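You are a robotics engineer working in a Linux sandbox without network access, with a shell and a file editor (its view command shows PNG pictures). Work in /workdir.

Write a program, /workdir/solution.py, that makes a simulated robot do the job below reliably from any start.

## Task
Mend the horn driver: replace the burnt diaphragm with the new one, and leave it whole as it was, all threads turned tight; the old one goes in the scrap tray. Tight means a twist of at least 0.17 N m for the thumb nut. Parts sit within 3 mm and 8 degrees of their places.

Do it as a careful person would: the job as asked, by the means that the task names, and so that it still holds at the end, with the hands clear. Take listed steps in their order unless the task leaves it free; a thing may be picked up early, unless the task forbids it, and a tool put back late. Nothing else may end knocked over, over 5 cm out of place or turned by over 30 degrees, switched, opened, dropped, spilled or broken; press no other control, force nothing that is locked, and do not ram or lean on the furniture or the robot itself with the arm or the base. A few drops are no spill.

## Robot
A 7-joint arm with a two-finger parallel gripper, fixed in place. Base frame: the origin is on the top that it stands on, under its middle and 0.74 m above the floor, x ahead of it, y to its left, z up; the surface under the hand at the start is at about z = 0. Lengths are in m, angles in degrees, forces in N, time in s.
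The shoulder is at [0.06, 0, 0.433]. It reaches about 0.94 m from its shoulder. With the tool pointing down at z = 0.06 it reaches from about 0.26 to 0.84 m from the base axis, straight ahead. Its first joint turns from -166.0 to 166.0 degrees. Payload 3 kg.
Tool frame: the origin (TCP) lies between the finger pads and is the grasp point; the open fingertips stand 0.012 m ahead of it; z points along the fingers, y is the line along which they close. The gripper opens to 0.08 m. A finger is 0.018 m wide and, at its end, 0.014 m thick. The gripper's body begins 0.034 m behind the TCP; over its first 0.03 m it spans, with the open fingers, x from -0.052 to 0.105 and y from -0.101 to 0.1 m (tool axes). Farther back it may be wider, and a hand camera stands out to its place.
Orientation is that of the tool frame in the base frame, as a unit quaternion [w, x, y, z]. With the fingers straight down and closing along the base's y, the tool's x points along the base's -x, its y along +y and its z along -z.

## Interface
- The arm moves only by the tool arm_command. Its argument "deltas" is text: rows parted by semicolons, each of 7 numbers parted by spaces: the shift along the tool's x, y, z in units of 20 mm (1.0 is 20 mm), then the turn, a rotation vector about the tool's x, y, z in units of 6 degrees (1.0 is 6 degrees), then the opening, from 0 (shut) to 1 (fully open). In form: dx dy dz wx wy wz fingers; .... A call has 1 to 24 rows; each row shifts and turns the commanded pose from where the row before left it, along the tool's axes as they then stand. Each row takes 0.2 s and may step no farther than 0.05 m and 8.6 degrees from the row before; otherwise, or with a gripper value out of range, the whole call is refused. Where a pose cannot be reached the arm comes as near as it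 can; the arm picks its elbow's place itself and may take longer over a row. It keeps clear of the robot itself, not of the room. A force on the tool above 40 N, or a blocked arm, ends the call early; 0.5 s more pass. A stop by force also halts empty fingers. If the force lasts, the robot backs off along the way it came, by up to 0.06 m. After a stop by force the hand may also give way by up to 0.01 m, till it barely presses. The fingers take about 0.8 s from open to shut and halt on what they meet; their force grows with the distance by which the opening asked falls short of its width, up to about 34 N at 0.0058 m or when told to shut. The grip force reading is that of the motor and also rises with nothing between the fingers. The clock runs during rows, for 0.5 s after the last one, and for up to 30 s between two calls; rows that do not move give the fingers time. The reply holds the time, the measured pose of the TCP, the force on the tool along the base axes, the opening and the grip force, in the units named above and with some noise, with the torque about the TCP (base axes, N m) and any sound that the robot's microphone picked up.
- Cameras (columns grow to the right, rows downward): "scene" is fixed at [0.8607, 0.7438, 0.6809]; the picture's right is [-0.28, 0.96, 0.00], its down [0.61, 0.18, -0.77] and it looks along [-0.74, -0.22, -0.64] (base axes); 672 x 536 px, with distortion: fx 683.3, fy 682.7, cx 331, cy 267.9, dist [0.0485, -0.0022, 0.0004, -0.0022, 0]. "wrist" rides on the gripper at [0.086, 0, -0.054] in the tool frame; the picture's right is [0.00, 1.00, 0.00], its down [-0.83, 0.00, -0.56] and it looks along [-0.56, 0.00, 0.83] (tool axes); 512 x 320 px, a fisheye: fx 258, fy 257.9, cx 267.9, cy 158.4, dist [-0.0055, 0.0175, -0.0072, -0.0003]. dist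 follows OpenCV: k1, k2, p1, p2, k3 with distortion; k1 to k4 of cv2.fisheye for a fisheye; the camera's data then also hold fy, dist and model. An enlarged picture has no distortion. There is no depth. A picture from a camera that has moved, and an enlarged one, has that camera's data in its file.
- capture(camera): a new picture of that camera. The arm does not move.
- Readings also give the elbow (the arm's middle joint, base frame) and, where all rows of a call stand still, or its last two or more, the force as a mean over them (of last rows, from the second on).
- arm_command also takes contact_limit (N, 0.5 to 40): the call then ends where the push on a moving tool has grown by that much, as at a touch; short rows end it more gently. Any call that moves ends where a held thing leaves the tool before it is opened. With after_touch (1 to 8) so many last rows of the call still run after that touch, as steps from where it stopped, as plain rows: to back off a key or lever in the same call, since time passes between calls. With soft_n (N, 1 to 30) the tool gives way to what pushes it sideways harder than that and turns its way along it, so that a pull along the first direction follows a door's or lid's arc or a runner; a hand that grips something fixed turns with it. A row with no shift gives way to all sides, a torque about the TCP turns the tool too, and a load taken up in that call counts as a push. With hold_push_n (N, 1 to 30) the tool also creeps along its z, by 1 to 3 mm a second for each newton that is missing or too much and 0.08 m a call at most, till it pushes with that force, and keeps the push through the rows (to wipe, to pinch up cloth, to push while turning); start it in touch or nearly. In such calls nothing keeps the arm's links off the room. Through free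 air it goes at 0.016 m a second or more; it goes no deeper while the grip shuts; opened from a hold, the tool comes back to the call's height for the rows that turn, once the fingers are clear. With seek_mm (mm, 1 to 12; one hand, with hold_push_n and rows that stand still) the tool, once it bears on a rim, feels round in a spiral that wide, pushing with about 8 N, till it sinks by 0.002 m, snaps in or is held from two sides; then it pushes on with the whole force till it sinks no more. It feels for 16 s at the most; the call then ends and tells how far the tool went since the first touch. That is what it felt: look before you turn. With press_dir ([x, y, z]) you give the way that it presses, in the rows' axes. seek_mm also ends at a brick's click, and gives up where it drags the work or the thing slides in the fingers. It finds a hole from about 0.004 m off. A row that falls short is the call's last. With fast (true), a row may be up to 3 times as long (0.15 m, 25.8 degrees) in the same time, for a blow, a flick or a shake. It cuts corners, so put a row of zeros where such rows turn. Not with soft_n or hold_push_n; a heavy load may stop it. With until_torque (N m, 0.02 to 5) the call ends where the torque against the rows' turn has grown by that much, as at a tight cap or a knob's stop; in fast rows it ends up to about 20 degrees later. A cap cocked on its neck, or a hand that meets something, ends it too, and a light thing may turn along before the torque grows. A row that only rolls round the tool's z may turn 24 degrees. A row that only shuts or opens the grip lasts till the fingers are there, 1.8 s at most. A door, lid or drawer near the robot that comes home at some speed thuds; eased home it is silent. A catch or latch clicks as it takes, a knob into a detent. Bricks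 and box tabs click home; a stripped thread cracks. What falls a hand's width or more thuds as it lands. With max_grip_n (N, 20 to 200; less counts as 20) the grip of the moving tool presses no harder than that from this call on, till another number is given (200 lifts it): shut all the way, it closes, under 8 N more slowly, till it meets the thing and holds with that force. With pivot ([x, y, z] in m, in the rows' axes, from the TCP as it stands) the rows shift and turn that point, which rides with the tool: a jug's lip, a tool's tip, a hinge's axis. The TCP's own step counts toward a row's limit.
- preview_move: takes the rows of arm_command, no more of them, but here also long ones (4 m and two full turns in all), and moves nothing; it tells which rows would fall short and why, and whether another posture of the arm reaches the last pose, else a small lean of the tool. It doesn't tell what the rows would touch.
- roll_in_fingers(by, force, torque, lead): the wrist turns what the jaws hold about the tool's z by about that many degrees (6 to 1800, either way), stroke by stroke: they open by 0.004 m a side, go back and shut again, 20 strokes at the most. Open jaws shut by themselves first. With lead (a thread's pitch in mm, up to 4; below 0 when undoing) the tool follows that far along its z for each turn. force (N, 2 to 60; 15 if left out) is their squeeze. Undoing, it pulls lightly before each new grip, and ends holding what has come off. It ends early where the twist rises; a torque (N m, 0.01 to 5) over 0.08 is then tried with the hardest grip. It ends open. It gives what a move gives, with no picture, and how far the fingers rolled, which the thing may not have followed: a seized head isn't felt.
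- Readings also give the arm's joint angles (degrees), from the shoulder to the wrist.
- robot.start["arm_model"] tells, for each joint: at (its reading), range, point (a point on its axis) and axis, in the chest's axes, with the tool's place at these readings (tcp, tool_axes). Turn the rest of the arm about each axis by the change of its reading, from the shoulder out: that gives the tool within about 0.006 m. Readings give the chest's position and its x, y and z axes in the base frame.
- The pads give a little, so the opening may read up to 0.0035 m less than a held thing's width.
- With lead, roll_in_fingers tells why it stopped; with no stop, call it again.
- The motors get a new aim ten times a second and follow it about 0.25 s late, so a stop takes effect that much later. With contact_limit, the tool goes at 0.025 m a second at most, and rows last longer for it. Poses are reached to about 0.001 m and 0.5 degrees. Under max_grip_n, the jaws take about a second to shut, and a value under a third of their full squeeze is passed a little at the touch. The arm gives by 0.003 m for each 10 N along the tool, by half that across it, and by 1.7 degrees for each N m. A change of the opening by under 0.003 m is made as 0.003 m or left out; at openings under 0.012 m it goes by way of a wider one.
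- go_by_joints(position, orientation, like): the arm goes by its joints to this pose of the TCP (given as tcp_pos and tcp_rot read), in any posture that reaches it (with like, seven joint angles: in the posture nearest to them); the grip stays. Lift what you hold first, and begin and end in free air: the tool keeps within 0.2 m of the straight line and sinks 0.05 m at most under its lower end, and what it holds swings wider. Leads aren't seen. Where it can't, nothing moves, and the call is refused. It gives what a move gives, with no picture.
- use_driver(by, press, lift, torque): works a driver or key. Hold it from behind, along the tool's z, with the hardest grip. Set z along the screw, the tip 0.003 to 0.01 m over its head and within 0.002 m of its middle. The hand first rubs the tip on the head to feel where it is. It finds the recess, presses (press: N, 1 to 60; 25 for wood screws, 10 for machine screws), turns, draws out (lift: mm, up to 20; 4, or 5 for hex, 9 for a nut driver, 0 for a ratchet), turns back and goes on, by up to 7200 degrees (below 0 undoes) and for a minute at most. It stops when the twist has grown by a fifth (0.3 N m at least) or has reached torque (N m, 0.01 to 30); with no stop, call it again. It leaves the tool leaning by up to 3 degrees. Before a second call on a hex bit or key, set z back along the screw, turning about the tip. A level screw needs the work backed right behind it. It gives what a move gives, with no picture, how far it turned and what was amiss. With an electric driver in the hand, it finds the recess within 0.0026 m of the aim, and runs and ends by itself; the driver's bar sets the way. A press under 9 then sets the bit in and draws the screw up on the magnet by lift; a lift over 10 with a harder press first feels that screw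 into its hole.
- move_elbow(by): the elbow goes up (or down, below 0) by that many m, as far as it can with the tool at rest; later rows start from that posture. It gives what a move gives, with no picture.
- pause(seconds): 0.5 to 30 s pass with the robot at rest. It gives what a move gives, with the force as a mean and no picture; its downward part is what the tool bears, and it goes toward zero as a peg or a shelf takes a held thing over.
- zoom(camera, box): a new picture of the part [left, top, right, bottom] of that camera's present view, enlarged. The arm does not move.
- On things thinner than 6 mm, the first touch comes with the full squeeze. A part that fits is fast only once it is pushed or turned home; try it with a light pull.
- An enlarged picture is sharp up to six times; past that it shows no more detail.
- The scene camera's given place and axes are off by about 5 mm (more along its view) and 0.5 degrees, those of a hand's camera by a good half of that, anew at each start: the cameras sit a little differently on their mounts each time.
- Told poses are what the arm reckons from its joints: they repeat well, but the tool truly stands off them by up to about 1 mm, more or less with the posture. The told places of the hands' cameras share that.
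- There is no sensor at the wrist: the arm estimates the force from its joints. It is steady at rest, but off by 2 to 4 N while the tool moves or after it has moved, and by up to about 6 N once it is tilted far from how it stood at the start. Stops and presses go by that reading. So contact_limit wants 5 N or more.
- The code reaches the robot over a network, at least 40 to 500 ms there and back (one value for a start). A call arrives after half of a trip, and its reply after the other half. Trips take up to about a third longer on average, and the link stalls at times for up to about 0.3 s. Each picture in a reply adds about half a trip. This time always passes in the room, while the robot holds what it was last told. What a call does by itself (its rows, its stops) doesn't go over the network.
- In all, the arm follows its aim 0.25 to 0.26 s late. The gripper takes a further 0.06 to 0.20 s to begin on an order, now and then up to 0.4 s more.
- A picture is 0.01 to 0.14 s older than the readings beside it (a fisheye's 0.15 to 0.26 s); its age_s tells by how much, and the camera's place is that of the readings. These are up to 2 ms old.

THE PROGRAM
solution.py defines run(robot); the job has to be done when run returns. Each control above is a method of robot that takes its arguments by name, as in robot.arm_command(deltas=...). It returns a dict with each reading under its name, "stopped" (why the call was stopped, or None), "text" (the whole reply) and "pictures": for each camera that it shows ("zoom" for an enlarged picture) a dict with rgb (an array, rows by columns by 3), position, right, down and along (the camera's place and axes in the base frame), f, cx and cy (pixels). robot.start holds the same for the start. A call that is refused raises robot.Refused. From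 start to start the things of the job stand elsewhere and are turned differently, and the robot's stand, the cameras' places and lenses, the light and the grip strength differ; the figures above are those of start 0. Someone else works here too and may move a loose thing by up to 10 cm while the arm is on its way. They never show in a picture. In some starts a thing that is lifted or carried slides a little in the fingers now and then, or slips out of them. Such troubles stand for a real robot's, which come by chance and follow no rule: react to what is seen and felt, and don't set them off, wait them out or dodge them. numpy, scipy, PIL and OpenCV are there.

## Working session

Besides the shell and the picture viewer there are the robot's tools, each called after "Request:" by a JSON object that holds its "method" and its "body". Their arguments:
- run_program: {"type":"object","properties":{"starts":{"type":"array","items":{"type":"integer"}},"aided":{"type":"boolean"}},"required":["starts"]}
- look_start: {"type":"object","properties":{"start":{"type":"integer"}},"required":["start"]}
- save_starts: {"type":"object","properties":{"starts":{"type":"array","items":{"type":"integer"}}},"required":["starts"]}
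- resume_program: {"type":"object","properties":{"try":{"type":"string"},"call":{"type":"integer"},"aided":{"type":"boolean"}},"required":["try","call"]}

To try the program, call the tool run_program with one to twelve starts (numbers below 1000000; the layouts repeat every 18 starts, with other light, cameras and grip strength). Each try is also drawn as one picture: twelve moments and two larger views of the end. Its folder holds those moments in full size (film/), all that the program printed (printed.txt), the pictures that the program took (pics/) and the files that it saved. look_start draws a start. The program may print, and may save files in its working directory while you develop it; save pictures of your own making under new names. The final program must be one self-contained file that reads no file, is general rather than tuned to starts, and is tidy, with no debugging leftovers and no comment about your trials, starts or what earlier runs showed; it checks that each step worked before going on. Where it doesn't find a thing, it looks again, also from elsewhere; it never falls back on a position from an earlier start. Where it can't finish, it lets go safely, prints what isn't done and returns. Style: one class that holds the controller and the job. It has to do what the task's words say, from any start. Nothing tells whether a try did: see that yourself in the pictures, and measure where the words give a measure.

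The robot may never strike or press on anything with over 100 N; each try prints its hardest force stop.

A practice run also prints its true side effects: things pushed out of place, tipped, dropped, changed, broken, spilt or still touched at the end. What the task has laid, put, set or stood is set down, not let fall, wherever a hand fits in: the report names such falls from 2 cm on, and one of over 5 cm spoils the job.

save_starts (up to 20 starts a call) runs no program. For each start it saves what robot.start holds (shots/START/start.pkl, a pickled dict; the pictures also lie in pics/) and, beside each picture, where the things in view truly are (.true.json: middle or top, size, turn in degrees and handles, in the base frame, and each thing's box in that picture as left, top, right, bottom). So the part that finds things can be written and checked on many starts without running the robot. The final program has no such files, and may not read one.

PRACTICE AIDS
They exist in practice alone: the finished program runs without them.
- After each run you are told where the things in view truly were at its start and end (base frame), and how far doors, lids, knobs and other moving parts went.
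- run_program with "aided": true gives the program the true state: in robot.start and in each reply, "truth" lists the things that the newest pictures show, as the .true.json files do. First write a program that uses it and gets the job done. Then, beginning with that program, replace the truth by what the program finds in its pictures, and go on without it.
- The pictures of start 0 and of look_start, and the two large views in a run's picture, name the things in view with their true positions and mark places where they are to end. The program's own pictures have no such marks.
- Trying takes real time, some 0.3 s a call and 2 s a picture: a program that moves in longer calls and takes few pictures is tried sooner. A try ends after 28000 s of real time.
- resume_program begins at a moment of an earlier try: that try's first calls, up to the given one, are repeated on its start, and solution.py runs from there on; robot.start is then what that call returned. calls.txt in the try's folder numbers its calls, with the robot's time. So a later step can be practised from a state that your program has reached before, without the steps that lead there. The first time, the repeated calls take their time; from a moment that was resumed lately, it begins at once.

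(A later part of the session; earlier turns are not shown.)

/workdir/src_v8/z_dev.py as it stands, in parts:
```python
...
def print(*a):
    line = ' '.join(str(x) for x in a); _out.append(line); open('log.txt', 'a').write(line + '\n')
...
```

View /workdir/v/seated3.png

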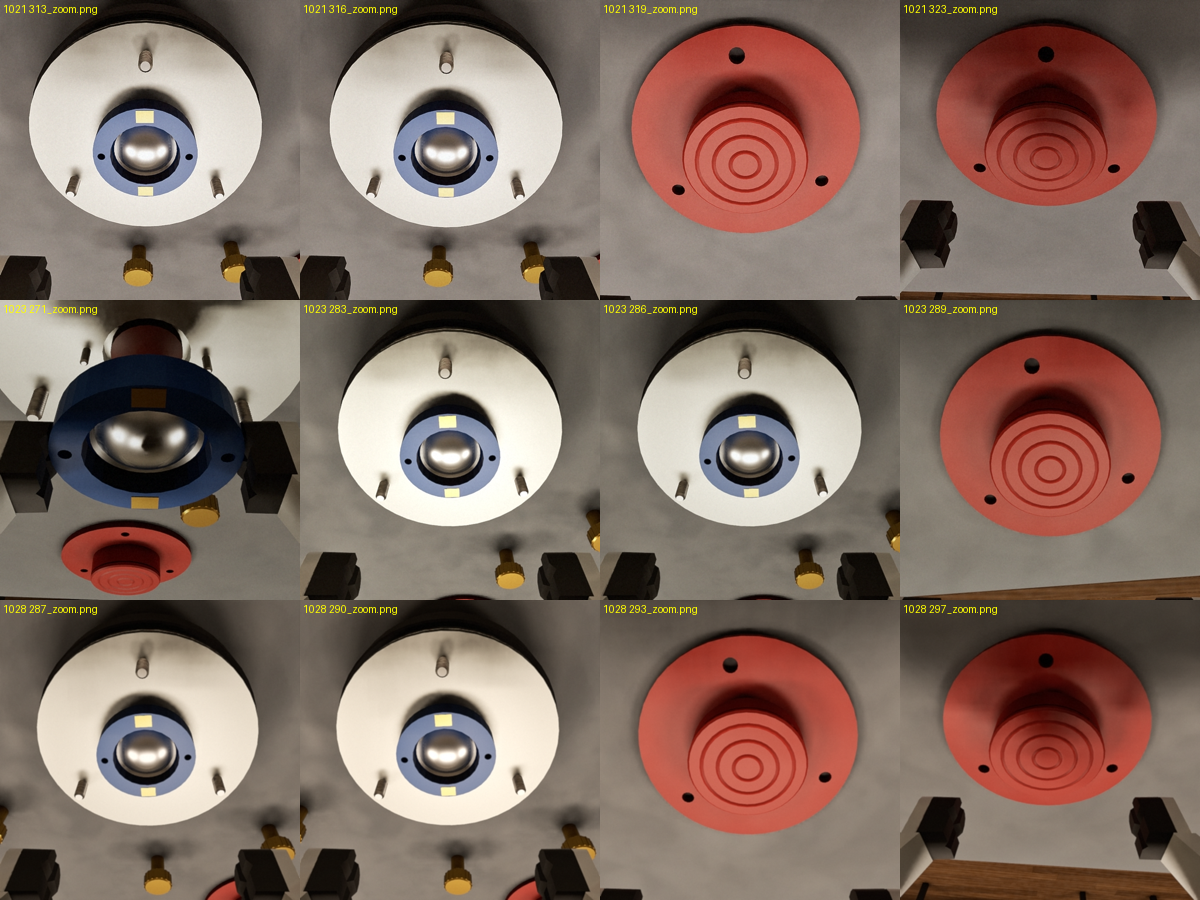

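Request:
{"method": "run_program", "body": {"starts": [1032,1033,1034,1035,1036,1037,1038,1039,1040,1041,1042,1043], "aided": false}}

```text
start 1032: the program ran to its end; ended at 1527 s after 569 calls; force stops 0; side effects: none; picture: runs/065_start1032/film.png
truly, at the start (base frame, m): new diaphragm middle [0.794, 0.262, 0.007], turned -69.0 degrees; driver cover middle [0.65, 0.169, 0.063], turned 180.0 degrees; thumb nut middle [0.65, 0.124, 0.073], turned 180.0 degrees; thumb nut middle [0.69, 0.193, 0.073], turned 180.0 degrees; thumb nut middle [0.61, 0.193, 0.073], turned 180.0 degrees; scrap top [0.35, 0.15, 0.004], turned 176.0 degrees; driver leaflet middle [0.699, -0.074, 0.133], turned 172.0 degrees; scrap tray middle [0.35, 0.15, 0.014], turned 176.0 degrees; driver magnet middle [0.65, 0.17, 0.033], turned 180.0 degrees
truly, at the end (base frame, m): driver cover middle [0.649, 0.169, 0.063], turned 178.0 degrees; thumb nut middle [0.647, 0.123, 0.072], turned -20.0 degrees; thumb nut middle [0.689, 0.19, 0.072], turned 73.0 degrees; thumb nut middle [0.609, 0.193, 0.072], turned 78.0 degrees; burnt diaphragm middle [0.35, 0.151, 0.011], turned -153.0 degrees; scrap top [0.35, 0.15, 0.004], turned 176.0 degrees; driver magnet middle [0.648, 0.169, 0.033], turned 178.0 degrees; driver leaflet middle [0.699, -0.074, 0.133], turned 172.0 degrees; cork rest middle [0.877, 0.27, 0.009], turned -141.0 degrees; scrap tray middle [0.35, 0.15, 0.014], turned 176.0 degrees
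Setback: the new diaphragm sits askew in the fingers.
The driver is mended.

start 1033: the program ran to its end; ended at 1384 s after 569 calls; force stops 0; side effects: none; picture: runs/065_start1033/film.png
truly, at the start (base frame, m): new diaphragm middle [0.24, 0.752, 0.007], turned -69.0 degrees; driver cover middle [0.281, 0.5, 0.063], turned -90.0 degrees; thumb nut middle [0.326, 0.5, 0.073], turned -90.0 degrees; thumb nut middle [0.257, 0.54, 0.073], turned -90.0 degrees; thumb nut middle [0.257, 0.46, 0.073], turned -90.0 degrees; scrap top [0.3, 0.2, 0.004], turned -94.0 degrees
truly, at the end (base frame, m): driver cover middle [0.282, 0.501, 0.063], turned -93.0 degrees; thumb nut middle [0.327, 0.499, 0.072], turned 166.0 degrees; thumb nut middle [0.26, 0.541, 0.072], turned -99.0 degrees; thumb nut middle [0.257, 0.461, 0.072], turned 170.0 degrees; burnt diaphragm middle [0.3, 0.198, 0.011], turned -66.0 degrees; scrap top [0.3, 0.2, 0.004], turned -94.0 degrees; driver magnet middle [0.281, 0.5, 0.033], turned -92.0 degrees; driver leaflet middle [0.555, 0.511, 0.133], turned -106.0 degrees; cork rest middle [0.208, 0.669, 0.009], turned -49.0 degrees; scrap tray middle [0.3, 0.2, 0.014], turned -94.0 degrees
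Setback: the new diaphragm sits askew in the fingers.
The driver is mended.

start 1034: the program ran to its end; ended at 1550 s after 569 calls; force stops 1, the hardest at 40 N; side effects: none; picture: runs/065_start1034/film.png
truly, at the start (base frame, m): new diaphragm middle [0.552, 0.465, 0.007], turned 39.0 degrees; driver cover middle [0.41, 0.509, 0.063], turned -135.0 degrees; thumb nut middle [0.443, 0.477, 0.073], turned -135.0 degrees; thumb nut middle [0.422, 0.554, 0.073], turned -135.0 degrees; thumb nut middle [0.366, 0.497, 0.073], turned -135.0 degrees; scrap top [0.212, 0.283, 0.004], turned -139.0 degrees; scrap tray middle [0.212, 0.283, 0.014], turned -139.0 degrees; driver magnet middle [0.41, 0.509, 0.033], turned -135.0 degrees
truly, at the end (base frame, m): driver cover middle [0.408, 0.507, 0.063], turned -135.0 degrees; thumb nut middle [0.44, 0.475, 0.072], turned 131.0 degrees; thumb nut middle [0.419, 0.552, 0.072], turned 115.0 degrees; thumb nut middle [0.363, 0.495, 0.072], turned -41.0 degrees; burnt diaphragm middle [0.21, 0.283, 0.011], turned -164.0 degrees; scrap top [0.212, 0.283, 0.004], turned -139.0 degrees; driver magnet middle [0.408, 0.507, 0.033], turned -135.0 degrees; driver leaflet middle [0.657, 0.331, 0.133], turned -141.0 degrees; cork rest middle [0.566, 0.679, 0.009], turned -127.0 degrees; scrap tray middle [0.212, 0.283, 0.014], turned -139.0 degrees
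Setback: the new diaphragm sits askew in the fingers.
The driver is mended.

start 1035: the program ran to its end; ended at 1531 s after 816 calls; force stops 0; side effects: none; picture: runs/065_start1035/film.png
truly, at the start (base frame, m): new diaphragm middle [0.396, 0.216, 0.013], turned -78.0 degrees; driver cover middle [0.509, 0.269, 0.063], turned 45.0 degrees; thumb nut middle [0.477, 0.301, 0.073], turned 45.0 degrees; thumb nut middle [0.497, 0.224, 0.073], turned 45.0 degrees; thumb nut middle [0.554, 0.28, 0.073], turned 45.0 degrees; scrap top [0.707, 0.495, 0.004], turned 41.0 degrees; driver magnet middle [0.509, 0.269, 0.033], turned 45.0 degrees; cork rest middle [0.328, 0.201, 0.009], turned 51.0 degrees; driver leaflet middle [0.294, 0.481, 0.133], turned 41.0 degrees; scrap tray middle [0.707, 0.495, 0.014], turned 41.0 degrees
truly, at the end (base frame, m): driver cover middle [0.509, 0.269, 0.063], turned 44.0 degrees; thumb nut middle [0.553, 0.279, 0.072], turned 42.0 degrees; thumb nut middle [0.477, 0.301, 0.072], turned 155.0 degrees; thumb nut middle [0.496, 0.223, 0.072], turned -70.0 degrees; burnt diaphragm middle [0.702, 0.488, 0.011], turned 36.0 degrees; scrap top [0.707, 0.489, 0.004], turned 41.0 degrees; driver magnet middle [0.509, 0.268, 0.033], turned 44.0 degrees; cork rest middle [0.328, 0.201, 0.009], turned 51.0 degrees; scrap tray middle [0.707, 0.489, 0.014], turned 41.0 degrees; driver leaflet middle [0.294, 0.481, 0.133], turned 41.0 degrees
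Setback: the first nut slipped out of the fingers.
Setback: the second nut slipped out of the fingers.
Setback: the new diaphragm sits askew in the fingers.
Setback: the first nut is no longer where it was.
Setback: the first nut slipped out of the fingers.
Setback: the third nut sits askew in the fingers.
Setback: the third nut sits askew in the fingers.
The driver is mended.

start 1036: the program ran to its end; ended at 1244 s after 574 calls; force stops 0; side effects: none; picture: runs/065_start1036/film.png
truly, at the start (base frame, m): new diaphragm middle [0.789, 0.062, 0.013], turned 176.0 degrees; driver cover middle [0.55, 0.12, 0.063], turned 180.0 degrees; thumb nut middle [0.55, 0.074, 0.073], turned -180.0 degrees; thumb nut middle [0.59, 0.143, 0.073], turned -180.0 degrees; thumb nut middle [0.51, 0.143, 0.073], turned -180.0 degrees; scrap top [0.25, 0.1, 0.004], turned 176.0 degrees
truly, at the end (base frame, m): driver cover middle [0.55, 0.119, 0.063], turned 179.0 degrees; thumb nut middle [0.549, 0.074, 0.072], turned 106.0 degrees; thumb nut middle [0.59, 0.142, 0.072], turned 87.0 degrees; thumb nut middle [0.51, 0.143, 0.072], turned -164.0 degrees; burnt diaphragm middle [0.244, 0.097, 0.011], turned 140.0 degrees; scrap top [0.25, 0.1, 0.004], turned 176.0 degrees; driver magnet middle [0.549, 0.12, 0.033], turned 179.0 degrees; cork rest middle [0.745, 0.023, 0.009], turned -157.0 degrees; driver leaflet middle [0.434, -0.143, 0.133], turned -170.0 degrees; scrap tray middle [0.25, 0.1, 0.014], turned 176.0 degrees
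Setback: the new diaphragm sits askew in the fingers.
Setback: the new diaphragm slipped out of the fingers.
Setback: the cover slipped out of the fingers.
The driver is mended.

start 1037: the program ran to its end; ended at 1318 s after 613 calls; force stops 1, the hardest at 40 N; side effects: none; picture: runs/065_start1037/film.png
truly, at the start (base frame, m): new diaphragm middle [0.175, 0.749, 0.007], turned -156.0 degrees; driver cover middle [0.281, 0.5, 0.063], turned -90.0 degrees; thumb nut middle [0.326, 0.5, 0.073], turned -90.0 degrees; thumb nut middle [0.257, 0.54, 0.073], turned -90.0 degrees; thumb nut middle [0.257, 0.46, 0.073], turned -90.0 degrees; scrap top [0.3, 0.2, 0.004], turned -94.0 degrees; driver magnet middle [0.28, 0.5, 0.033], turned -90.0 degrees; scrap tray middle [0.3, 0.2, 0.014], turned -94.0 degrees; driver leaflet middle [0.555, 0.517, 0.133], turned -99.0 degrees
truly, at the end (base frame, m): driver cover middle [0.279, 0.501, 0.063], turned -93.0 degrees; thumb nut middle [0.324, 0.499, 0.072], turned -118.0 degrees; thumb nut middle [0.257, 0.541, 0.072], turned 177.0 degrees; thumb nut middle [0.254, 0.462, 0.072], turned 169.0 degrees; burnt diaphragm middle [0.298, 0.199, 0.011], turned -51.0 degrees; scrap top [0.3, 0.2, 0.004], turned -94.0 degrees; driver magnet middle [0.278, 0.5, 0.033], turned -92.0 degrees; driver leaflet middle [0.555, 0.517, 0.133], turned -99.0 degrees; cork rest middle [0.27, 0.73, 0.009], turned -82.0 degrees; scrap tray middle [0.3, 0.2, 0.014], turned -94.0 degrees
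Setback: the new diaphragm is no longer where it was.
Setback: the new diaphragm sits askew in the fingers.
Setback: the first nut slipped out of the fingers.
Setback: the third nut slipped out of the fingers.
The driver is mended.

start 1038: the program ran to its end; ended at 1110 s after 522 calls; force stops 0; side effects: none; picture: runs/065_start1038/film.png
truly, at the start (base frame, m): new diaphragm middle [0.105, 0.757, 0.013], turned 5.0 degrees; driver cover middle [0.281, 0.6, 0.063], turned -90.0 degrees; thumb nut middle [0.326, 0.6, 0.073], turned -90.0 degrees; thumb nut middle [0.257, 0.64, 0.073], turned -90.0 degrees; thumb nut middle [0.257, 0.56, 0.073], turned -90.0 degrees; scrap top [0.3, 0.3, 0.004], turned -94.0 degrees
truly, at the end (base frame, m): driver cover middle [0.28, 0.599, 0.063], turned -89.0 degrees; thumb nut middle [0.326, 0.599, 0.072], turned 166.0 degrees; thumb nut middle [0.256, 0.638, 0.072], turned -96.0 degrees; thumb nut middle [0.257, 0.559, 0.072], turned 175.0 degrees; burnt diaphragm middle [0.301, 0.299, 0.011], turned -69.0 degrees; scrap top [0.3, 0.3, 0.004], turned -94.0 degrees; driver magnet middle [0.28, 0.599, 0.033], turned -90.0 degrees; driver leaflet middle [0.562, 0.602, 0.133], turned -88.0 degrees; cork rest middle [0.14, 0.804, 0.009], turned -55.0 degrees; scrap tray middle [0.3, 0.3, 0.014], turned -94.0 degrees
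The driver is mended.

start 1039: the program ran to its end; ended at 1224 s after 542 calls; force stops 0; side effects: none; picture: runs/065_start1039/film.png
truly, at the start (base frame, m): new diaphragm middle [0.825, 0.157, 0.011], turned 131.0 degrees; driver cover middle [0.65, 0.17, 0.063], turned -180.0 degrees; thumb nut middle [0.65, 0.124, 0.073], turned -180.0 degrees; thumb nut middle [0.69, 0.193, 0.073], turned -180.0 degrees; thumb nut middle [0.61, 0.193, 0.073], turned -180.0 degrees; scrap top [0.35, 0.15, 0.004], turned 176.0 degrees; scrap tray middle [0.35, 0.15, 0.014], turned 176.0 degrees
truly, at the end (base frame, m): driver cover middle [0.649, 0.167, 0.063], turned 179.0 degrees; thumb nut middle [0.648, 0.122, 0.072], turned 81.0 degrees; thumb nut middle [0.689, 0.19, 0.072], turned 89.0 degrees; thumb nut middle [0.61, 0.192, 0.072], turned 78.0 degrees; burnt diaphragm middle [0.349, 0.148, 0.011], turned -153.0 degrees; scrap top [0.35, 0.15, 0.004], turned 176.0 degrees; driver magnet middle [0.649, 0.168, 0.033], turned 179.0 degrees; cork rest middle [0.786, 0.1, 0.009], turned 178.0 degrees; driver leaflet middle [0.582, -0.104, 0.133], turned 172.0 degrees; scrap tray middle [0.35, 0.15, 0.014], turned 176.0 degrees
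Setback: the new diaphragm sits askew in the fingers.
The driver is mended.

start 1040: the program ran to its end; ended at 1108 s after 527 calls; force stops 0; side effects: none; picture: runs/065_start1040/film.png
truly, at the start (base frame, m): new diaphragm middle [0.609, 0.414, 0.007], turned 26.0 degrees; driver cover middle [0.481, 0.438, 0.063], turned -135.0 degrees; thumb nut middle [0.513, 0.406, 0.073], turned -135.0 degrees; thumb nut middle [0.493, 0.483, 0.073], turned -135.0 degrees; thumb nut middle [0.436, 0.427, 0.073], turned -135.0 degrees; scrap top [0.283, 0.212, 0.004], turned -139.0 degrees; scrap tray middle [0.283, 0.212, 0.014], turned -139.0 degrees; driver leaflet middle [0.716, 0.237, 0.133], turned -131.0 degrees; driver magnet middle [0.481, 0.438, 0.033], turned -135.0 degrees
truly, at the end (base frame, m): driver cover middle [0.482, 0.438, 0.063], turned -136.0 degrees; thumb nut middle [0.513, 0.405, 0.072], turned 120.0 degrees; thumb nut middle [0.493, 0.482, 0.072], turned 121.0 degrees; thumb nut middle [0.436, 0.426, 0.072], turned 126.0 degrees; burnt diaphragm middle [0.282, 0.212, 0.011], turned -106.0 degrees; scrap top [0.283, 0.212, 0.004], turned -139.0 degrees; driver magnet middle [0.481, 0.438, 0.033], turned -136.0 degrees; driver leaflet middle [0.716, 0.237, 0.133], turned -131.0 degrees; cork rest middle [0.636, 0.608, 0.009], turned -127.0 degrees; scrap tray middle [0.283, 0.212, 0.014], turned -139.0 degrees
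The driver is mended.

start 1041: the program ran to its end; ended at 1246 s after 522 calls; force stops 0; side effects: none; picture: runs/065_start1041/film.png
truly, at the start (base frame, m): new diaphragm middle [0.603, 0.432, 0.007], turned -149.0 degrees; driver cover middle [0.623, 0.297, 0.063], turned -135.0 degrees; thumb nut middle [0.655, 0.265, 0.073], turned -135.0 degrees; thumb nut middle [0.634, 0.342, 0.073], turned -135.0 degrees; thumb nut middle [0.578, 0.285, 0.073], turned -135.0 degrees; scrap top [0.424, 0.071, 0.004], turned -139.0 degrees
truly, at the end (base frame, m): driver cover middle [0.623, 0.295, 0.063], turned -135.0 degrees; thumb nut middle [0.654, 0.263, 0.072], turned 126.0 degrees; thumb nut middle [0.634, 0.34, 0.072], turned 49.0 degrees; thumb nut middle [0.578, 0.284, 0.072], turned 133.0 degrees; burnt diaphragm middle [0.426, 0.071, 0.011], turned -109.0 degrees; scrap top [0.424, 0.071, 0.004], turned -139.0 degrees; driver magnet middle [0.622, 0.296, 0.033], turned -135.0 degrees; driver leaflet middle [0.737, 0.08, 0.133], turned -123.0 degrees; cork rest middle [0.778, 0.467, 0.009], turned -127.0 degrees; scrap tray middle [0.424, 0.071, 0.014], turned -139.0 degrees
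The driver is mended.

start 1042: the program ran to its end; ended at 1438 s after 632 calls; force stops 1, the hardest at 40 N; side effects: none; picture: runs/065_start1042/film.png
truly, at the start (base frame, m): new diaphragm middle [0.783, 0.179, 0.007], turned 59.0 degrees; driver cover middle [0.65, 0.17, 0.063], turned -180.0 degrees; thumb nut middle [0.65, 0.124, 0.073], turned -180.0 degrees; thumb nut middle [0.69, 0.193, 0.073], turned -180.0 degrees; thumb nut middle [0.61, 0.193, 0.073], turned -180.0 degrees; scrap top [0.35, 0.15, 0.004], turned 176.0 degrees; driver leaflet middle [0.535, -0.096, 0.133], turned -179.0 degrees; driver magnet middle [0.65, 0.17, 0.033], turned -180.0 degrees; scrap tray middle [0.35, 0.15, 0.014], turned 176.0 degrees
truly, at the end (base frame, m): driver cover middle [0.649, 0.169, 0.063], turned 178.0 degrees; thumb nut middle [0.648, 0.124, 0.072], turned -177.0 degrees; thumb nut middle [0.69, 0.191, 0.072], turned 72.0 degrees; thumb nut middle [0.61, 0.194, 0.072], turned 75.0 degrees; burnt diaphragm middle [0.35, 0.149, 0.011], turned -153.0 degrees; scrap top [0.35, 0.15, 0.004], turned 176.0 degrees; driver magnet middle [0.649, 0.17, 0.033], turned 178.0 degrees; cork rest middle [0.88, 0.18, 0.009], turned -172.0 degrees; driver leaflet middle [0.535, -0.096, 0.133], turned -179.0 degrees; scrap tray middle [0.35, 0.15, 0.014], turned 176.0 degrees
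Setback: the second nut slipped out of the fingers.
Setback: the new diaphragm slipped out of the fingers.
Setback: the second nut slipped out of the fingers.
Setback: the second nut slipped out of the fingers.
The driver is mended.

start 1043: the program ran to its end; ended at 1095 s after 495 calls; force stops 0; side effects: none; picture: runs/065_start1043/film.png
truly, at the start (base frame, m): new diaphragm middle [0.668, -0.19, 0.007], turned -52.0 degrees; driver cover middle [0.438, -0.128, 0.063], turned 135.0 degrees; thumb nut middle [0.406, -0.16, 0.073], turned 135.0 degrees; thumb nut middle [0.483, -0.139, 0.073], turned 135.0 degrees; thumb nut middle [0.427, -0.083, 0.073], turned 135.0 degrees; scrap top [0.212, 0.071, 0.004], turned 131.0 degrees; driver magnet middle [0.438, -0.127, 0.033], turned 135.0 degrees; driver leaflet middle [0.274, -0.346, 0.133], turned 118.0 degrees; cork rest middle [0.616, -0.145, 0.009], turned 141.0 degrees
truly, at the end (base frame, m): driver cover middle [0.436, -0.128, 0.063], turned 135.0 degrees; thumb nut middle [0.405, -0.16, 0.072], turned 21.0 degrees; thumb nut middle [0.482, -0.139, 0.072], turned 58.0 degrees; thumb nut middle [0.426, -0.083, 0.072], turned 118.0 degrees; burnt diaphragm middle [0.212, 0.078, 0.011], turned 180.0 degrees; scrap top [0.212, 0.071, 0.004], turned 131.0 degrees; driver magnet middle [0.437, -0.127, 0.033], turned 135.0 degrees; cork rest middle [0.616, -0.145, 0.009], turned 141.0 degrees; driver leaflet middle [0.274, -0.346, 0.133], turned 118.0 degrees; scrap tray middle [0.212, 0.071, 0.014], turned 131.0 degrees
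The driver is mended.
```

```bash
cd /workdir && python3 - <<'E'
from PIL import Image, ImageDraw
import glob, numpy as np, cv2
W=Image.new('RGB',(1800,600)); E=Image.new('RGB',(1800,900))
for i,s in enumerate(range(1032,1044)):
    fs=sorted(glob.glob(f'runs/065_start{s}/pics/*_zoom.png'))
    last=None
    for f in fs:
        a=np.array(Image.open(f).convert('RGB')); h=cv2.cvtColor(a.astype(np.float32)/255,cv2.COLOR_RGB2HSV)
        m=((h[...,0]>195)&(h[...,0]<260)&(h[...,1]>0.2)&(h[...,2]>0.1))
        H,Wd=m.shape
        red=(((h[...,0]<16)|(h[...,0]>342))&(h[...,1]>0.45)).mean()
        if m[H//3:2*H//3,Wd//3:2*Wd//3].mean()>0.15 and red<0.1: last=f
    im=Image.open(last).convert('RGB'); im.thumbnail((300,300)); ImageDraw.Draw(im).text((3,3),f'{s} {last[-12:]}',fill=(255,255,0)); W.paste(im,(i%6*300,i//6*300))
    f=sorted(glob.glob(f'runs/065_start{s}/film/*.png'))[-1]
    im=Image.open(f).convert('RGB'); im.thumbnail((450,300)); ImageDraw.Draw(im).text((3,3),f'{s}',fill=(255,255,0)); E.paste(im,(i%4*450,i//4*300))
W.save('v/seated_b.png'); E.save('v/ends_b.png')
E
cat runs/06[45]_start*/printed.txt | sed 's/\(first\|second\|third\) nut/nut/' | sort | uniq -c; echo; grep -l "slipped" runs/06[45]_start*/printed.txt | wc -l; grep -l askew runs/06[45]_start*/printed.txt | wc -l; cmp solution.py sol_final3.py && echo same; grep -n "#" solution.py | cut -c1-150
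```

```text
      1 Setback: the cover slipped out of the fingers.
      1 Setback: the fingers did not close on the nut.
      1 Setback: the new diaphragm is no longer where it was.
     10 Setback: the new diaphragm sits askew in the fingers.
      2 Setback: the new diaphragm slipped out of the fingers.
      1 Setback: the nut does not come free.
      2 Setback: the nut is no longer where it was.
      6 Setback: the nut sits askew in the fingers.
     13 Setback: the nut slipped out of the fingers.
      1 Setback: this hold on the new diaphragm does not suit its seat.
     24 The driver is mended.

8
11
same
17:WRIST_BEND = -17.0                  # the least angle from the forearm's line outward to the fingers
18:FOLDED, STRETCHED = 0.235, 0.718    # the least and the most from the shoulder to the wrist
19:PLAIN_POSTURE = (-8, 0, 136, 0, 52, 0)  # joints two to seven, elbow up
20:STANDING = (-15, 0, 35, 0, 20, 0)       # so upright that the arm turns past the robot's own mast
21:TWISTED, FLIPPED = 30.0, 90.0       # twists of the arm that may hinder it, and that surely do
23:FINGERTIP = 0.012                   # how far the fingers reach beyond the TCP
24:TURN_RANGE = (-95.0, 185.0)         # the hand's turn from its bearing that suits the last joint
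29:# Hue range (degrees), least and most saturation, after white balance.
38:GLARE = 195                     # polished brass may mirror a lamp and look all but white
39:# Colour, height at which it shows, and area, of the things as they are told in a wide picture.
49:LEAFLET = (0.21, 0.0965, 0.265)  # half width, half depth, height
50:TRAY = (0.065, 0.055, 0.028, 0.004)  # half length, half width, height, floor
52:# A shape is a list of upright pieces (x, y, bottom, top, radius, colour); one without height is a
53:# circle on a face. A part's origin is the middle of the piece by which it is gripped.
66:# size: of a ball round the origin that holds the part; foot: the origin's height on the table;
67:# width: in the jaws; depth: of the origin ahead of the TCP; seat: the origin's height when it is
68:# home on the driver; entry: how far it slides down its pins or studs; play: how far aside it still
69:# finds them; period: of its symmetry.
82:THREAD_LENGTH = 0.0056          # how much higher than tight a nut stands when it is set on its stud
83:THREAD_PITCH = 1.0              # mm
84:NUT_GRIP_HEIGHT = 0.089         # keeps the fingertips above the cover's boss
86:STROKE = (-73.0, 163.0)         # the hand's turn from its bearing at the two ends of a stroke
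87:TIGHT = 0.2                     # N m
89:COARSE = (0.010, 0.007, 0.005, 0.003)   # how far edges are looked for in the rounds of a fit
407:        self.held = None                # the name of the part in the fingers
408:        self.in_hand = None             # its centre and axes in the tool frame
419:        self.driver = None              # the magnet's centre and axes
420:        self.pins = 0.0                 # the pins' direction from the magnet's x
421:        self.tray = None                # its centre and turn
423:        self.stood = set()              # the parts that were seen to stand upright on the table
424:        self.places = {}                # each part's centre and axes when it was last seen
425:        # What the arm has to keep clear of; at first that is only the robot's own stand.
428:    # ---------------------------------------------------------------- moving
480:        gaps = [(hand[:, 2] * np.where(balls[:, 2] > -0.02, 8, 1)).min(),    # fingers may go low
579:            if swing == 0 and self.reply['elbow'][0] > -0.12:       # the elbow is free to come forward
632:    # ---------------------------------------------------------------- pictures
733:    # ---------------------------------------------------------------- fitting shapes
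891:    # ---------------------------------------------------------------- finding things
1004:                if support > (0.7 if name in NUTS else 0.5):    # a small shape fits clutter more easily
1055:            self.balance.pop('wrist', None)                 # the colours are balanced round the driver
1088:        for view in sorted(self.table_views, key=lambda view: view['tool'] is None):    # the hand's first
1097:    # ---------------------------------------------------------------- handling parts
1103:        holds = [(0, 0), (0, 0.002), (0, 0.004)]            # off the pads' middle: aside and ahead
1105:        if fallen and tilt_of(axes) > 120:                  # a nut on its head is taken by its stem
1112:                awkward = 2 * abs(wrap(turn + 90, 120))     # one hole is to face the camera
1114:                off = abs(wrap(turn - 90, 60))              # the fingers are to pass between the studs
1283:            options.append((cost, raised(pose, 0.003)))     # at the end the fingertips all but touch
1292:            self.see_driver()                               # the held cover will hide it
1308:    # ---------------------------------------------------------------- threads
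1383:    # ---------------------------------------------------------------- the steps
```

View /workdir/v/seated_b.png

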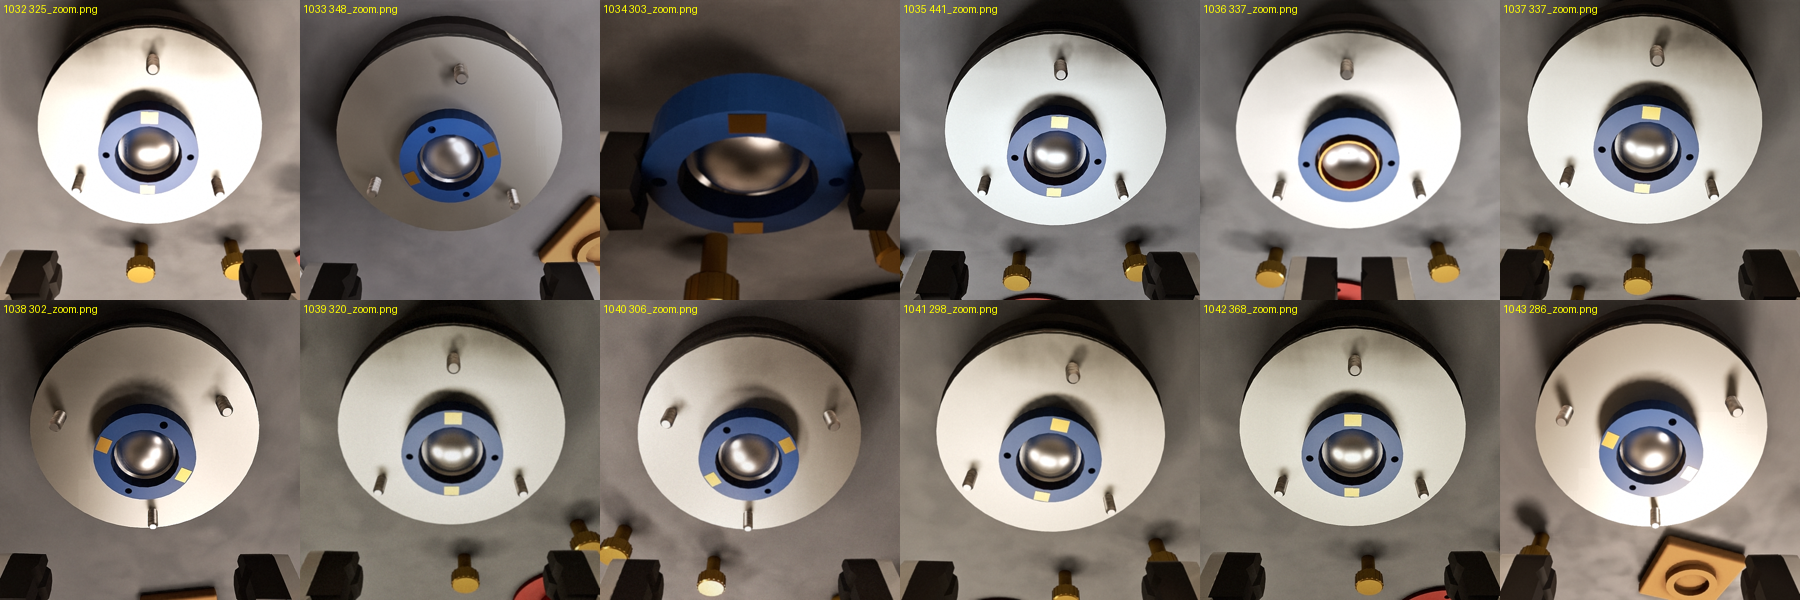

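View /workdir/v/ends_b.png

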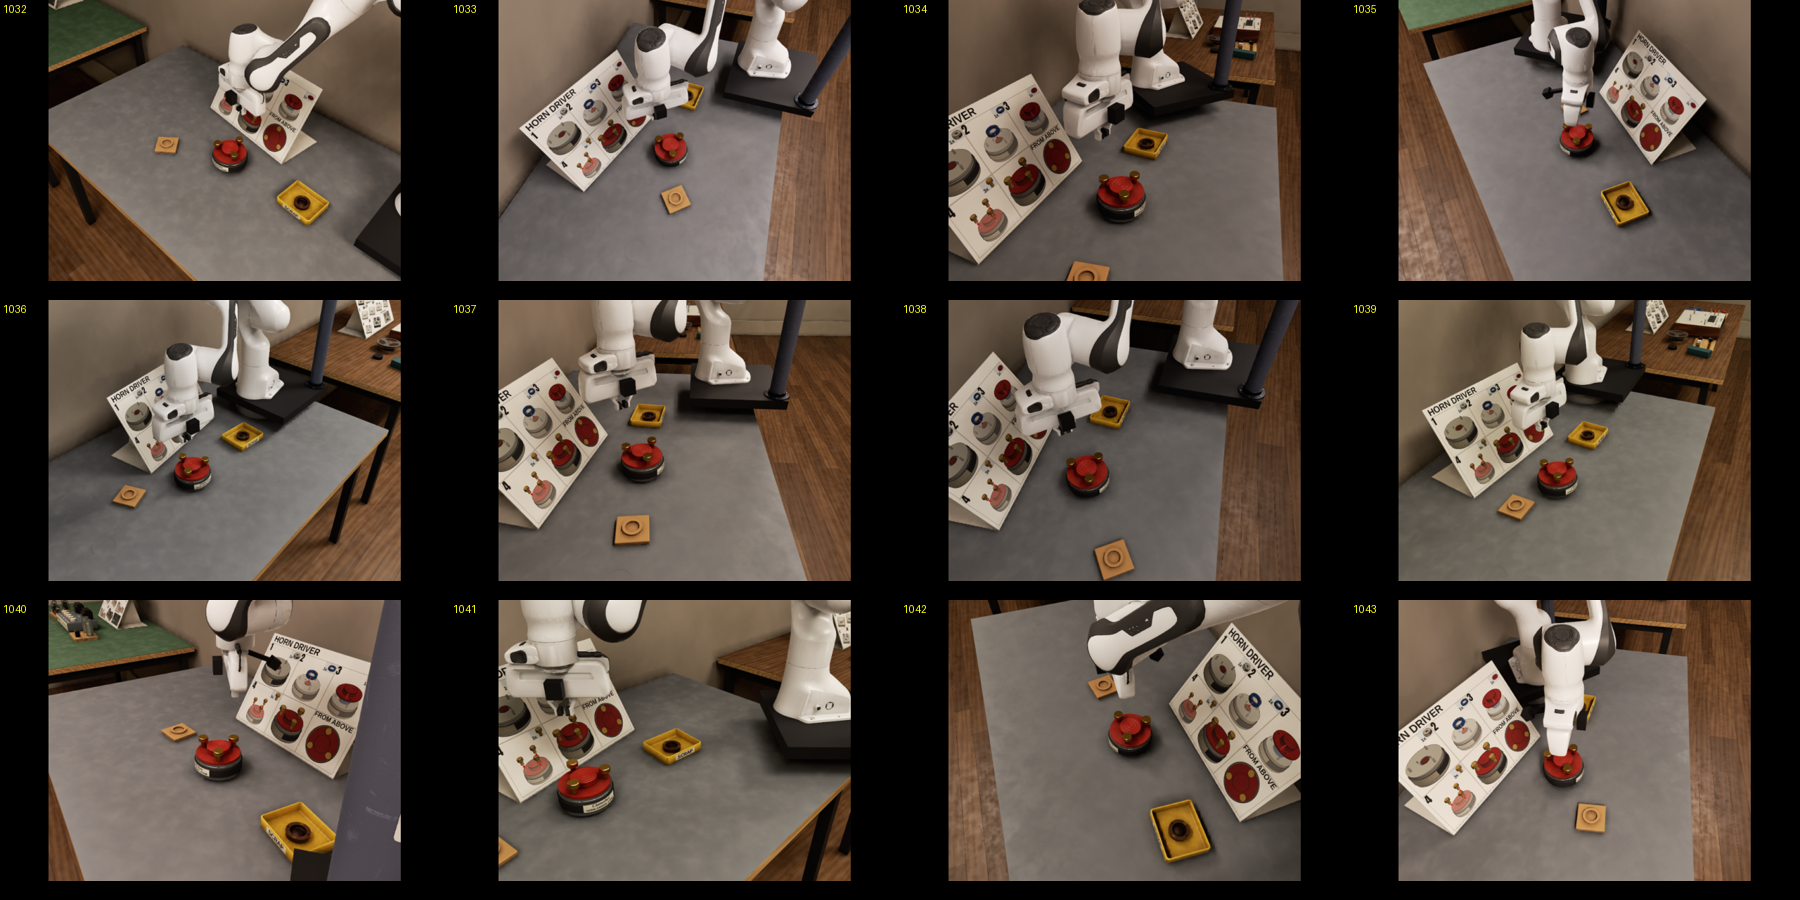

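```bash
cd /workdir && cat runs/065_start1036/printed.txt; python3 - <<'E'
from PIL import Image, ImageDraw
import glob
fs=[f for f in sorted(glob.glob('runs/065_start1036/pics/*.png')) if 235<int(f.split('/')[-1][:3])<340]
print([f[-13:-4] for f in fs])
W=Image.new('RGB',(1800,1500))
for i,f in enumerate(fs[:30]):
    im=Image.open(f).convert('RGB'); im.thumbnail((300,300)); ImageDraw.Draw(im).text((3,3),f[-13:],fill=(255,255,0)); W.paste(im,(i%6*300,i//6*300))
W.save('v/m1036.png')
E
sed -n 235,320p runs/065_start1036/calls.txt | tr '\n' ';'
```

```text
Setback: the new diaphragm sits askew in the fingers.
Setback: the new diaphragm slipped out of the fingers.
Setback: the cover slipped out of the fingers.
The driver is mended.
['/236_zoom', '239_wrist', '/242_zoom', '246_wrist', '/247_zoom', '/250_zoom', '251_wrist', '/255_zoom', '/265_zoom', '273_wrist', '/276_zoom', '/279_zoom', '280_wrist', '/285_zoom', '/291_zoom', '/295_zoom', '/298_zoom', '/312_zoom', '/315_zoom', '/318_zoom', '/322_zoom', '/329_zoom', '/337_zoom']
235 468.2 s preview_move;236 469.8 s arm_command;237 469.9 s zoom;238 470.0 s preview_move;239 474.0 s arm_command;240 474.1 s zoom;241 476.4 s capture;242 477.4 s preview_move;243 478.9 s arm_command;244 480.8 s arm_command;245 480.9 s zoom;246 482.8 s arm_command;247 485.0 s arm_command;248 486.7 s arm_command;249 489.3 s arm_command;250 490.5 s arm_command;251 490.6 s zoom;252 491.4 s preview_move;253 491.6 s preview_move;254 495.2 s arm_command;255 495.3 s zoom;256 495.6 s preview_move;257 498.6 s arm_command;258 498.7 s zoom;259 499.5 s preview_move;260 500.9 s arm_command;261 502.7 s arm_command;262 503.7 s arm_command;263 504.7 s arm_command;264 505.7 s arm_command;265 506.7 s arm_command;266 509.9 s arm_command;267 511.1 s arm_command;268 513.1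 s arm_command;269 513.2 s preview_move;270 514.6 s arm_command;271 514.8 s zoom;272 515.0 s preview_move;273 516.2 s arm_command;274 516.3 s zoom;275 516.6 s preview_move;276 519.6 s arm_command;277 519.7 s zoom;278 520.7 s preview_move;279 521.9 s arm_command;280 523.5 s arm_command;281 523.6 s zoom;282 525.5 s arm_command;283 527.9 s arm_command;284 529.8 s arm_command;285 532.5 s arm_command;286 533.6 s arm_command;287 533.7 s zoom;288 534.8 s preview_move;289 534.9 s preview_move;290 536.3 s arm_command;291 537.7 s arm_command;292 539.3 s arm_command;293 539.4 s preview_move;294 542.2 s arm_command;295 542.3 s zoom;296 542.6 s preview_move;297 545.5 s arm_command;298 545.6 s capture;299 545.8 s preview_move;300 547.2 s arm_command;301 547.3 s zoom;302 547.5 s preview_move;303 551.5 s arm_command;304 551.6 s zoom;305 554.7 s capture;306 555.7 s preview_move;307 557.3 s arm_command;308 559.3 s arm_command;309 559.4 s zoom;310 561.3 s arm_command;311 562.3 s arm_command;312 563.3 s arm_command;313 564.3 s arm_command;314 566.5 s arm_command;315 568.4 s arm_command;316 571.0 s arm_command;317 572.2 s arm_command;318 572.3 s zoom;319 573.4 s preview_move;320 573.5 s preview_move;
```

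View /workdir/v/m1036.png

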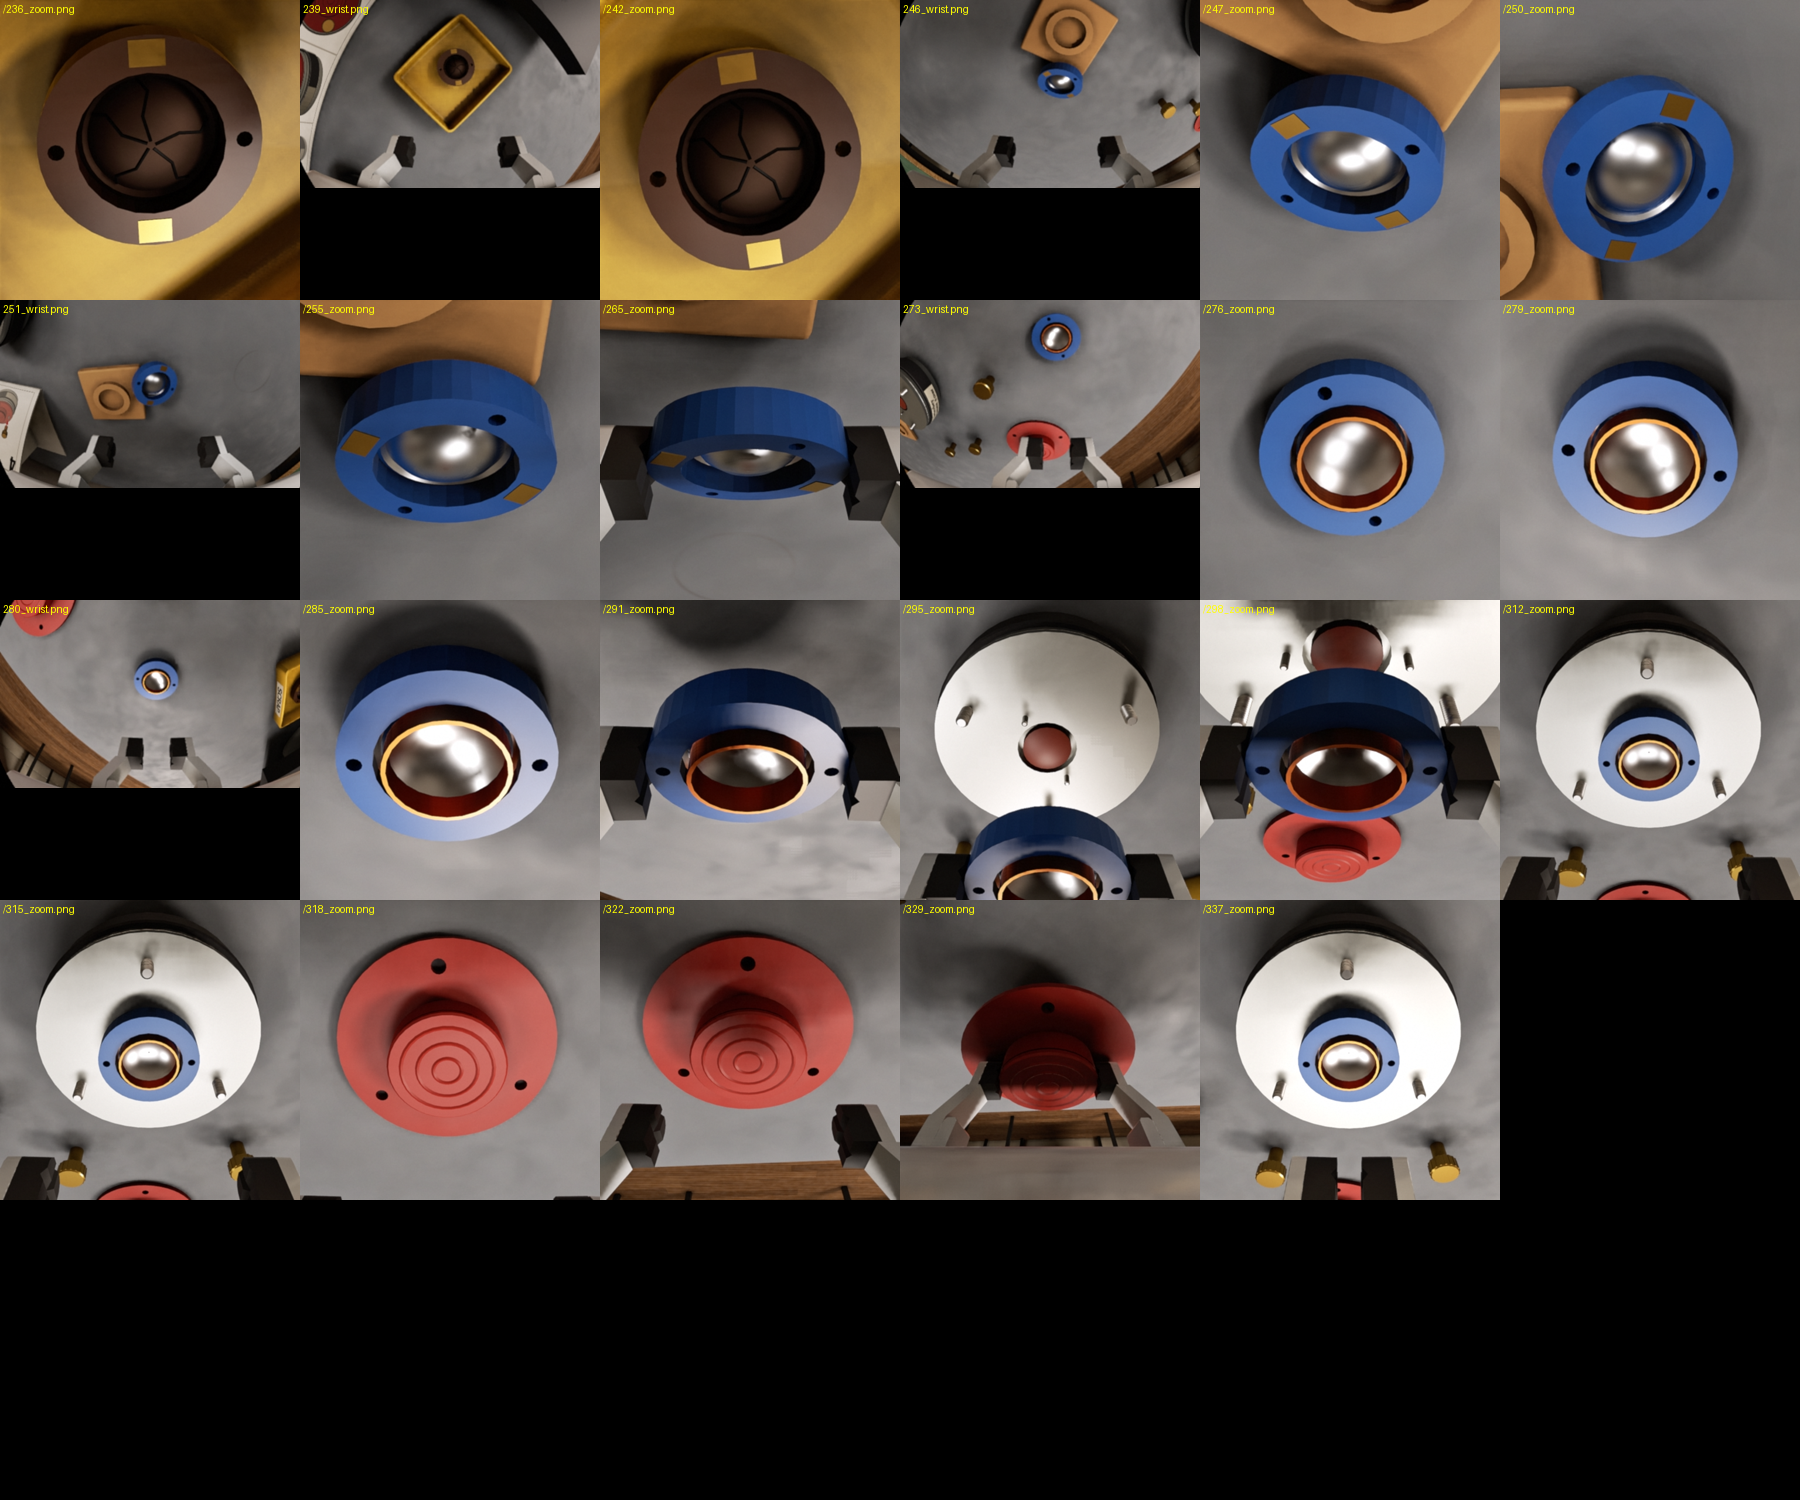

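```bash
cd /workdir && cat src/t_loose.py src/t_fits.py; cat ed.py; cat src/z_probe.py; ls runs/*/fits.pkl | wc -l; nproc; cat pr.sh
```

```text
exec(open('src/t_fits.py').read().split("if __name__")[0])
import re
j=job(); 
for run in sorted(glob.glob('runs/02[6-9]*')+glob.glob('runs/037*')):
    try: log=open(run+'/log.txt').read()
    except: continue
    for f in fits(run,lambda t,n,e:t.startswith('loose') and (len(sys.argv)<2 or sys.argv[1] in t) and e is not None):
        kind=f['tag'].split()[1]; name='first nut' if kind=='nut' else kind
        t0=time.time(); p,sup=j.fit_loose(name,f['views'],*f['extra'])
        line=[l for l in log.split('\n') if '[%d '%f['n'] in l and 'loose' in l][0]
        print(run[5:],f['n'],kind,(p[0]*1000).round(),'tilt %.0f sup %.2f (was %.2f) %.1fs'%(tilt_of(p[1]),sup,f['sup'],time.time()-t0),line.split('sup')[1][5:], (f['extra'][0]*1000).round())
import sys,pickle,glob,json,time; sys.path.append(".")
exec(open('solution.py').read().split('import pickle, time')[0])
from mont import mont
from PIL import Image
np.set_printoptions(suppress=True, linewidth=200, precision=2)
_idx={}
def pic(run,v,bal):
    if run not in _idx:
        _idx[run]=[(f,json.load(open(f))) for f in sorted(glob.glob(run+'/pics/*.json')) if 'true' not in f]
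    f=min(_idx[run],key=lambda t:np.abs(np.array(t[1]['position'])-v['position']).sum()+abs(t[1]['f']-v['f'])+abs(t[1]['cx']-v['cx'])+np.abs(np.array(t[1]['along'])-v['along']).sum()+abs(t[1]['age_s']-v['age_s']))[0]
    v=dict(v); v['file']=f; v['rgb']=np.array(Image.open(f[:-4]+'png').convert('RGB')); v['image']=v['rgb'].astype(np.float32)/255/bal[0].astype(np.float32); v['hsv']=cv2.cvtColor(v['image'],cv2.COLOR_RGB2HSV); return v
def fits(run,want=None):
    for tag,n,shape,place,views,bal,sup,extra in pickle.load(open(run+'/fits.pkl','rb')):
        if want is None or want(tag,n,extra): yield dict(run=run,tag=tag,n=n,shape=shape,place=place,views=[pic(run,v,bal) for v in views],sup=sup,extra=extra)
def draw(v,shape,place,scale=2,reach=0.0007):
    c,A=place; P,M,pc,b=outlines(shape,A.T@(v['eye']-c)); P=c+P@A.T; M=M@A.T; d,w=find_edges(v,v['image'],P,M,reach)
    im=cv2.resize(v['rgb'],None,fx=scale,fy=scale,interpolation=cv2.INTER_CUBIC)
    for u,dd,ww in zip(project(v,P),d,w):
        cv2.circle(im,tuple(((u+0.5)*scale-0.5).round().astype(int).tolist()),1,(0,255,0) if ww>0.15 and abs(dd)<0.6*reach else (255,0,255),-1)
    return im
def job():
    j=HornDriverJob.__new__(HornDriverJob); j.bodies={}; j.places={}; return j
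if __name__=='__main__':
    ims=[]
    for a in sys.argv[3:]:
        run,ns=a.split(':'); ns=[int(x) for x in ns.split(',')]
        for f in fits('runs/'+run,lambda t,n,e:n in ns):
            for v in f['views']: ims.append(draw(v,f['shape'],f['place'])); print(f['tag'],f['n'],v['file'],v['rgb'].shape)
    w=int(sys.argv[2]); ims=[cv2.resize(i,(w,int(i.shape[0]*w/i.shape[1])),interpolation=cv2.INTER_AREA) for i in ims]
    mont(ims,'v/a.png',int(sys.argv[1]))
def sub(f,a,b,n=1):
    s=open(f).read(); assert s.count(a)>=1,(f,a); assert n==0 or s.count(a)==n,(f,a,s.count(a)); open(f,'w').write(s.replace(a,b))
def cut(f,a,b,new):
    s=open(f).read(); i=s.index(a); j=s.index(b,i) if b else len(s); open(f,'w').write(s[:i]+new+s[j:])
A='src/a_head.py';B='src/b_motion.py';C='src/c_fit.py';D='src/d_job.py';Z='src/z_dev.py'


def run(robot):
    print(robot.start['text'])
    r = robot.pause(seconds=0.5); print(r['text'])
    robot.zoom(camera='wrist', box=[200, 190, 340, 300])
    robot.capture(camera='scene')
74
2
d=$(ls -d runs/* | tail -1); echo $d; sed -E "s/ q: \[[^]]*\]//; s/mean force: \[[^]]*\]//; s/stops so far: 2,the hardest at 40 N//; s/cmd \[[^]]*\]//; s/time_s: //; s/the commanded pose.*(got|one)//; s/\('thumb', \[0.3[78][^)]*\),//g; /^\.*$/d" $d/printed.txt | cut -c1-${1:-300} | head -70; tail -1 $d/calls.txt; date
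```

```bash
cd /workdir && python3 - <<'E'
from PIL import Image, ImageDraw
import glob, numpy as np, cv2
runs=['065_start1034']+[r.split('/')[-1] for r in sorted(glob.glob('runs/058_start*'))]
W=Image.new('RGB',(1750,500))
for i,r in enumerate(runs):
    fs=sorted(glob.glob(f'runs/{r}/pics/*_zoom.png'))
    last=None
    for f in fs:
        a=np.array(Image.open(f).convert('RGB')); h=cv2.cvtColor(a.astype(np.float32)/255,cv2.COLOR_RGB2HSV)
        m=((h[...,0]>195)&(h[...,0]<260)&(h[...,1]>0.2)&(h[...,2]>0.1))
        H,Wd=m.shape
        red=(((h[...,0]<16)|(h[...,0]>342))&(h[...,1]>0.45)).mean()
        if m[H//3:2*H//3,Wd//3:2*Wd//3].mean()>0.15 and red<0.3: last=f
    if last is None: print('none',r); continue
    im=Image.open(last).convert('RGB'); im.thumbnail((250,250)); ImageDraw.Draw(im).text((3,3),f'{r} {last[-12:]}',fill=(255,255,0)); W.paste(im,(i%7*250,i//7*250))
W.save('v/seated_c.png')
E
```

```text
none 058_start1011
```

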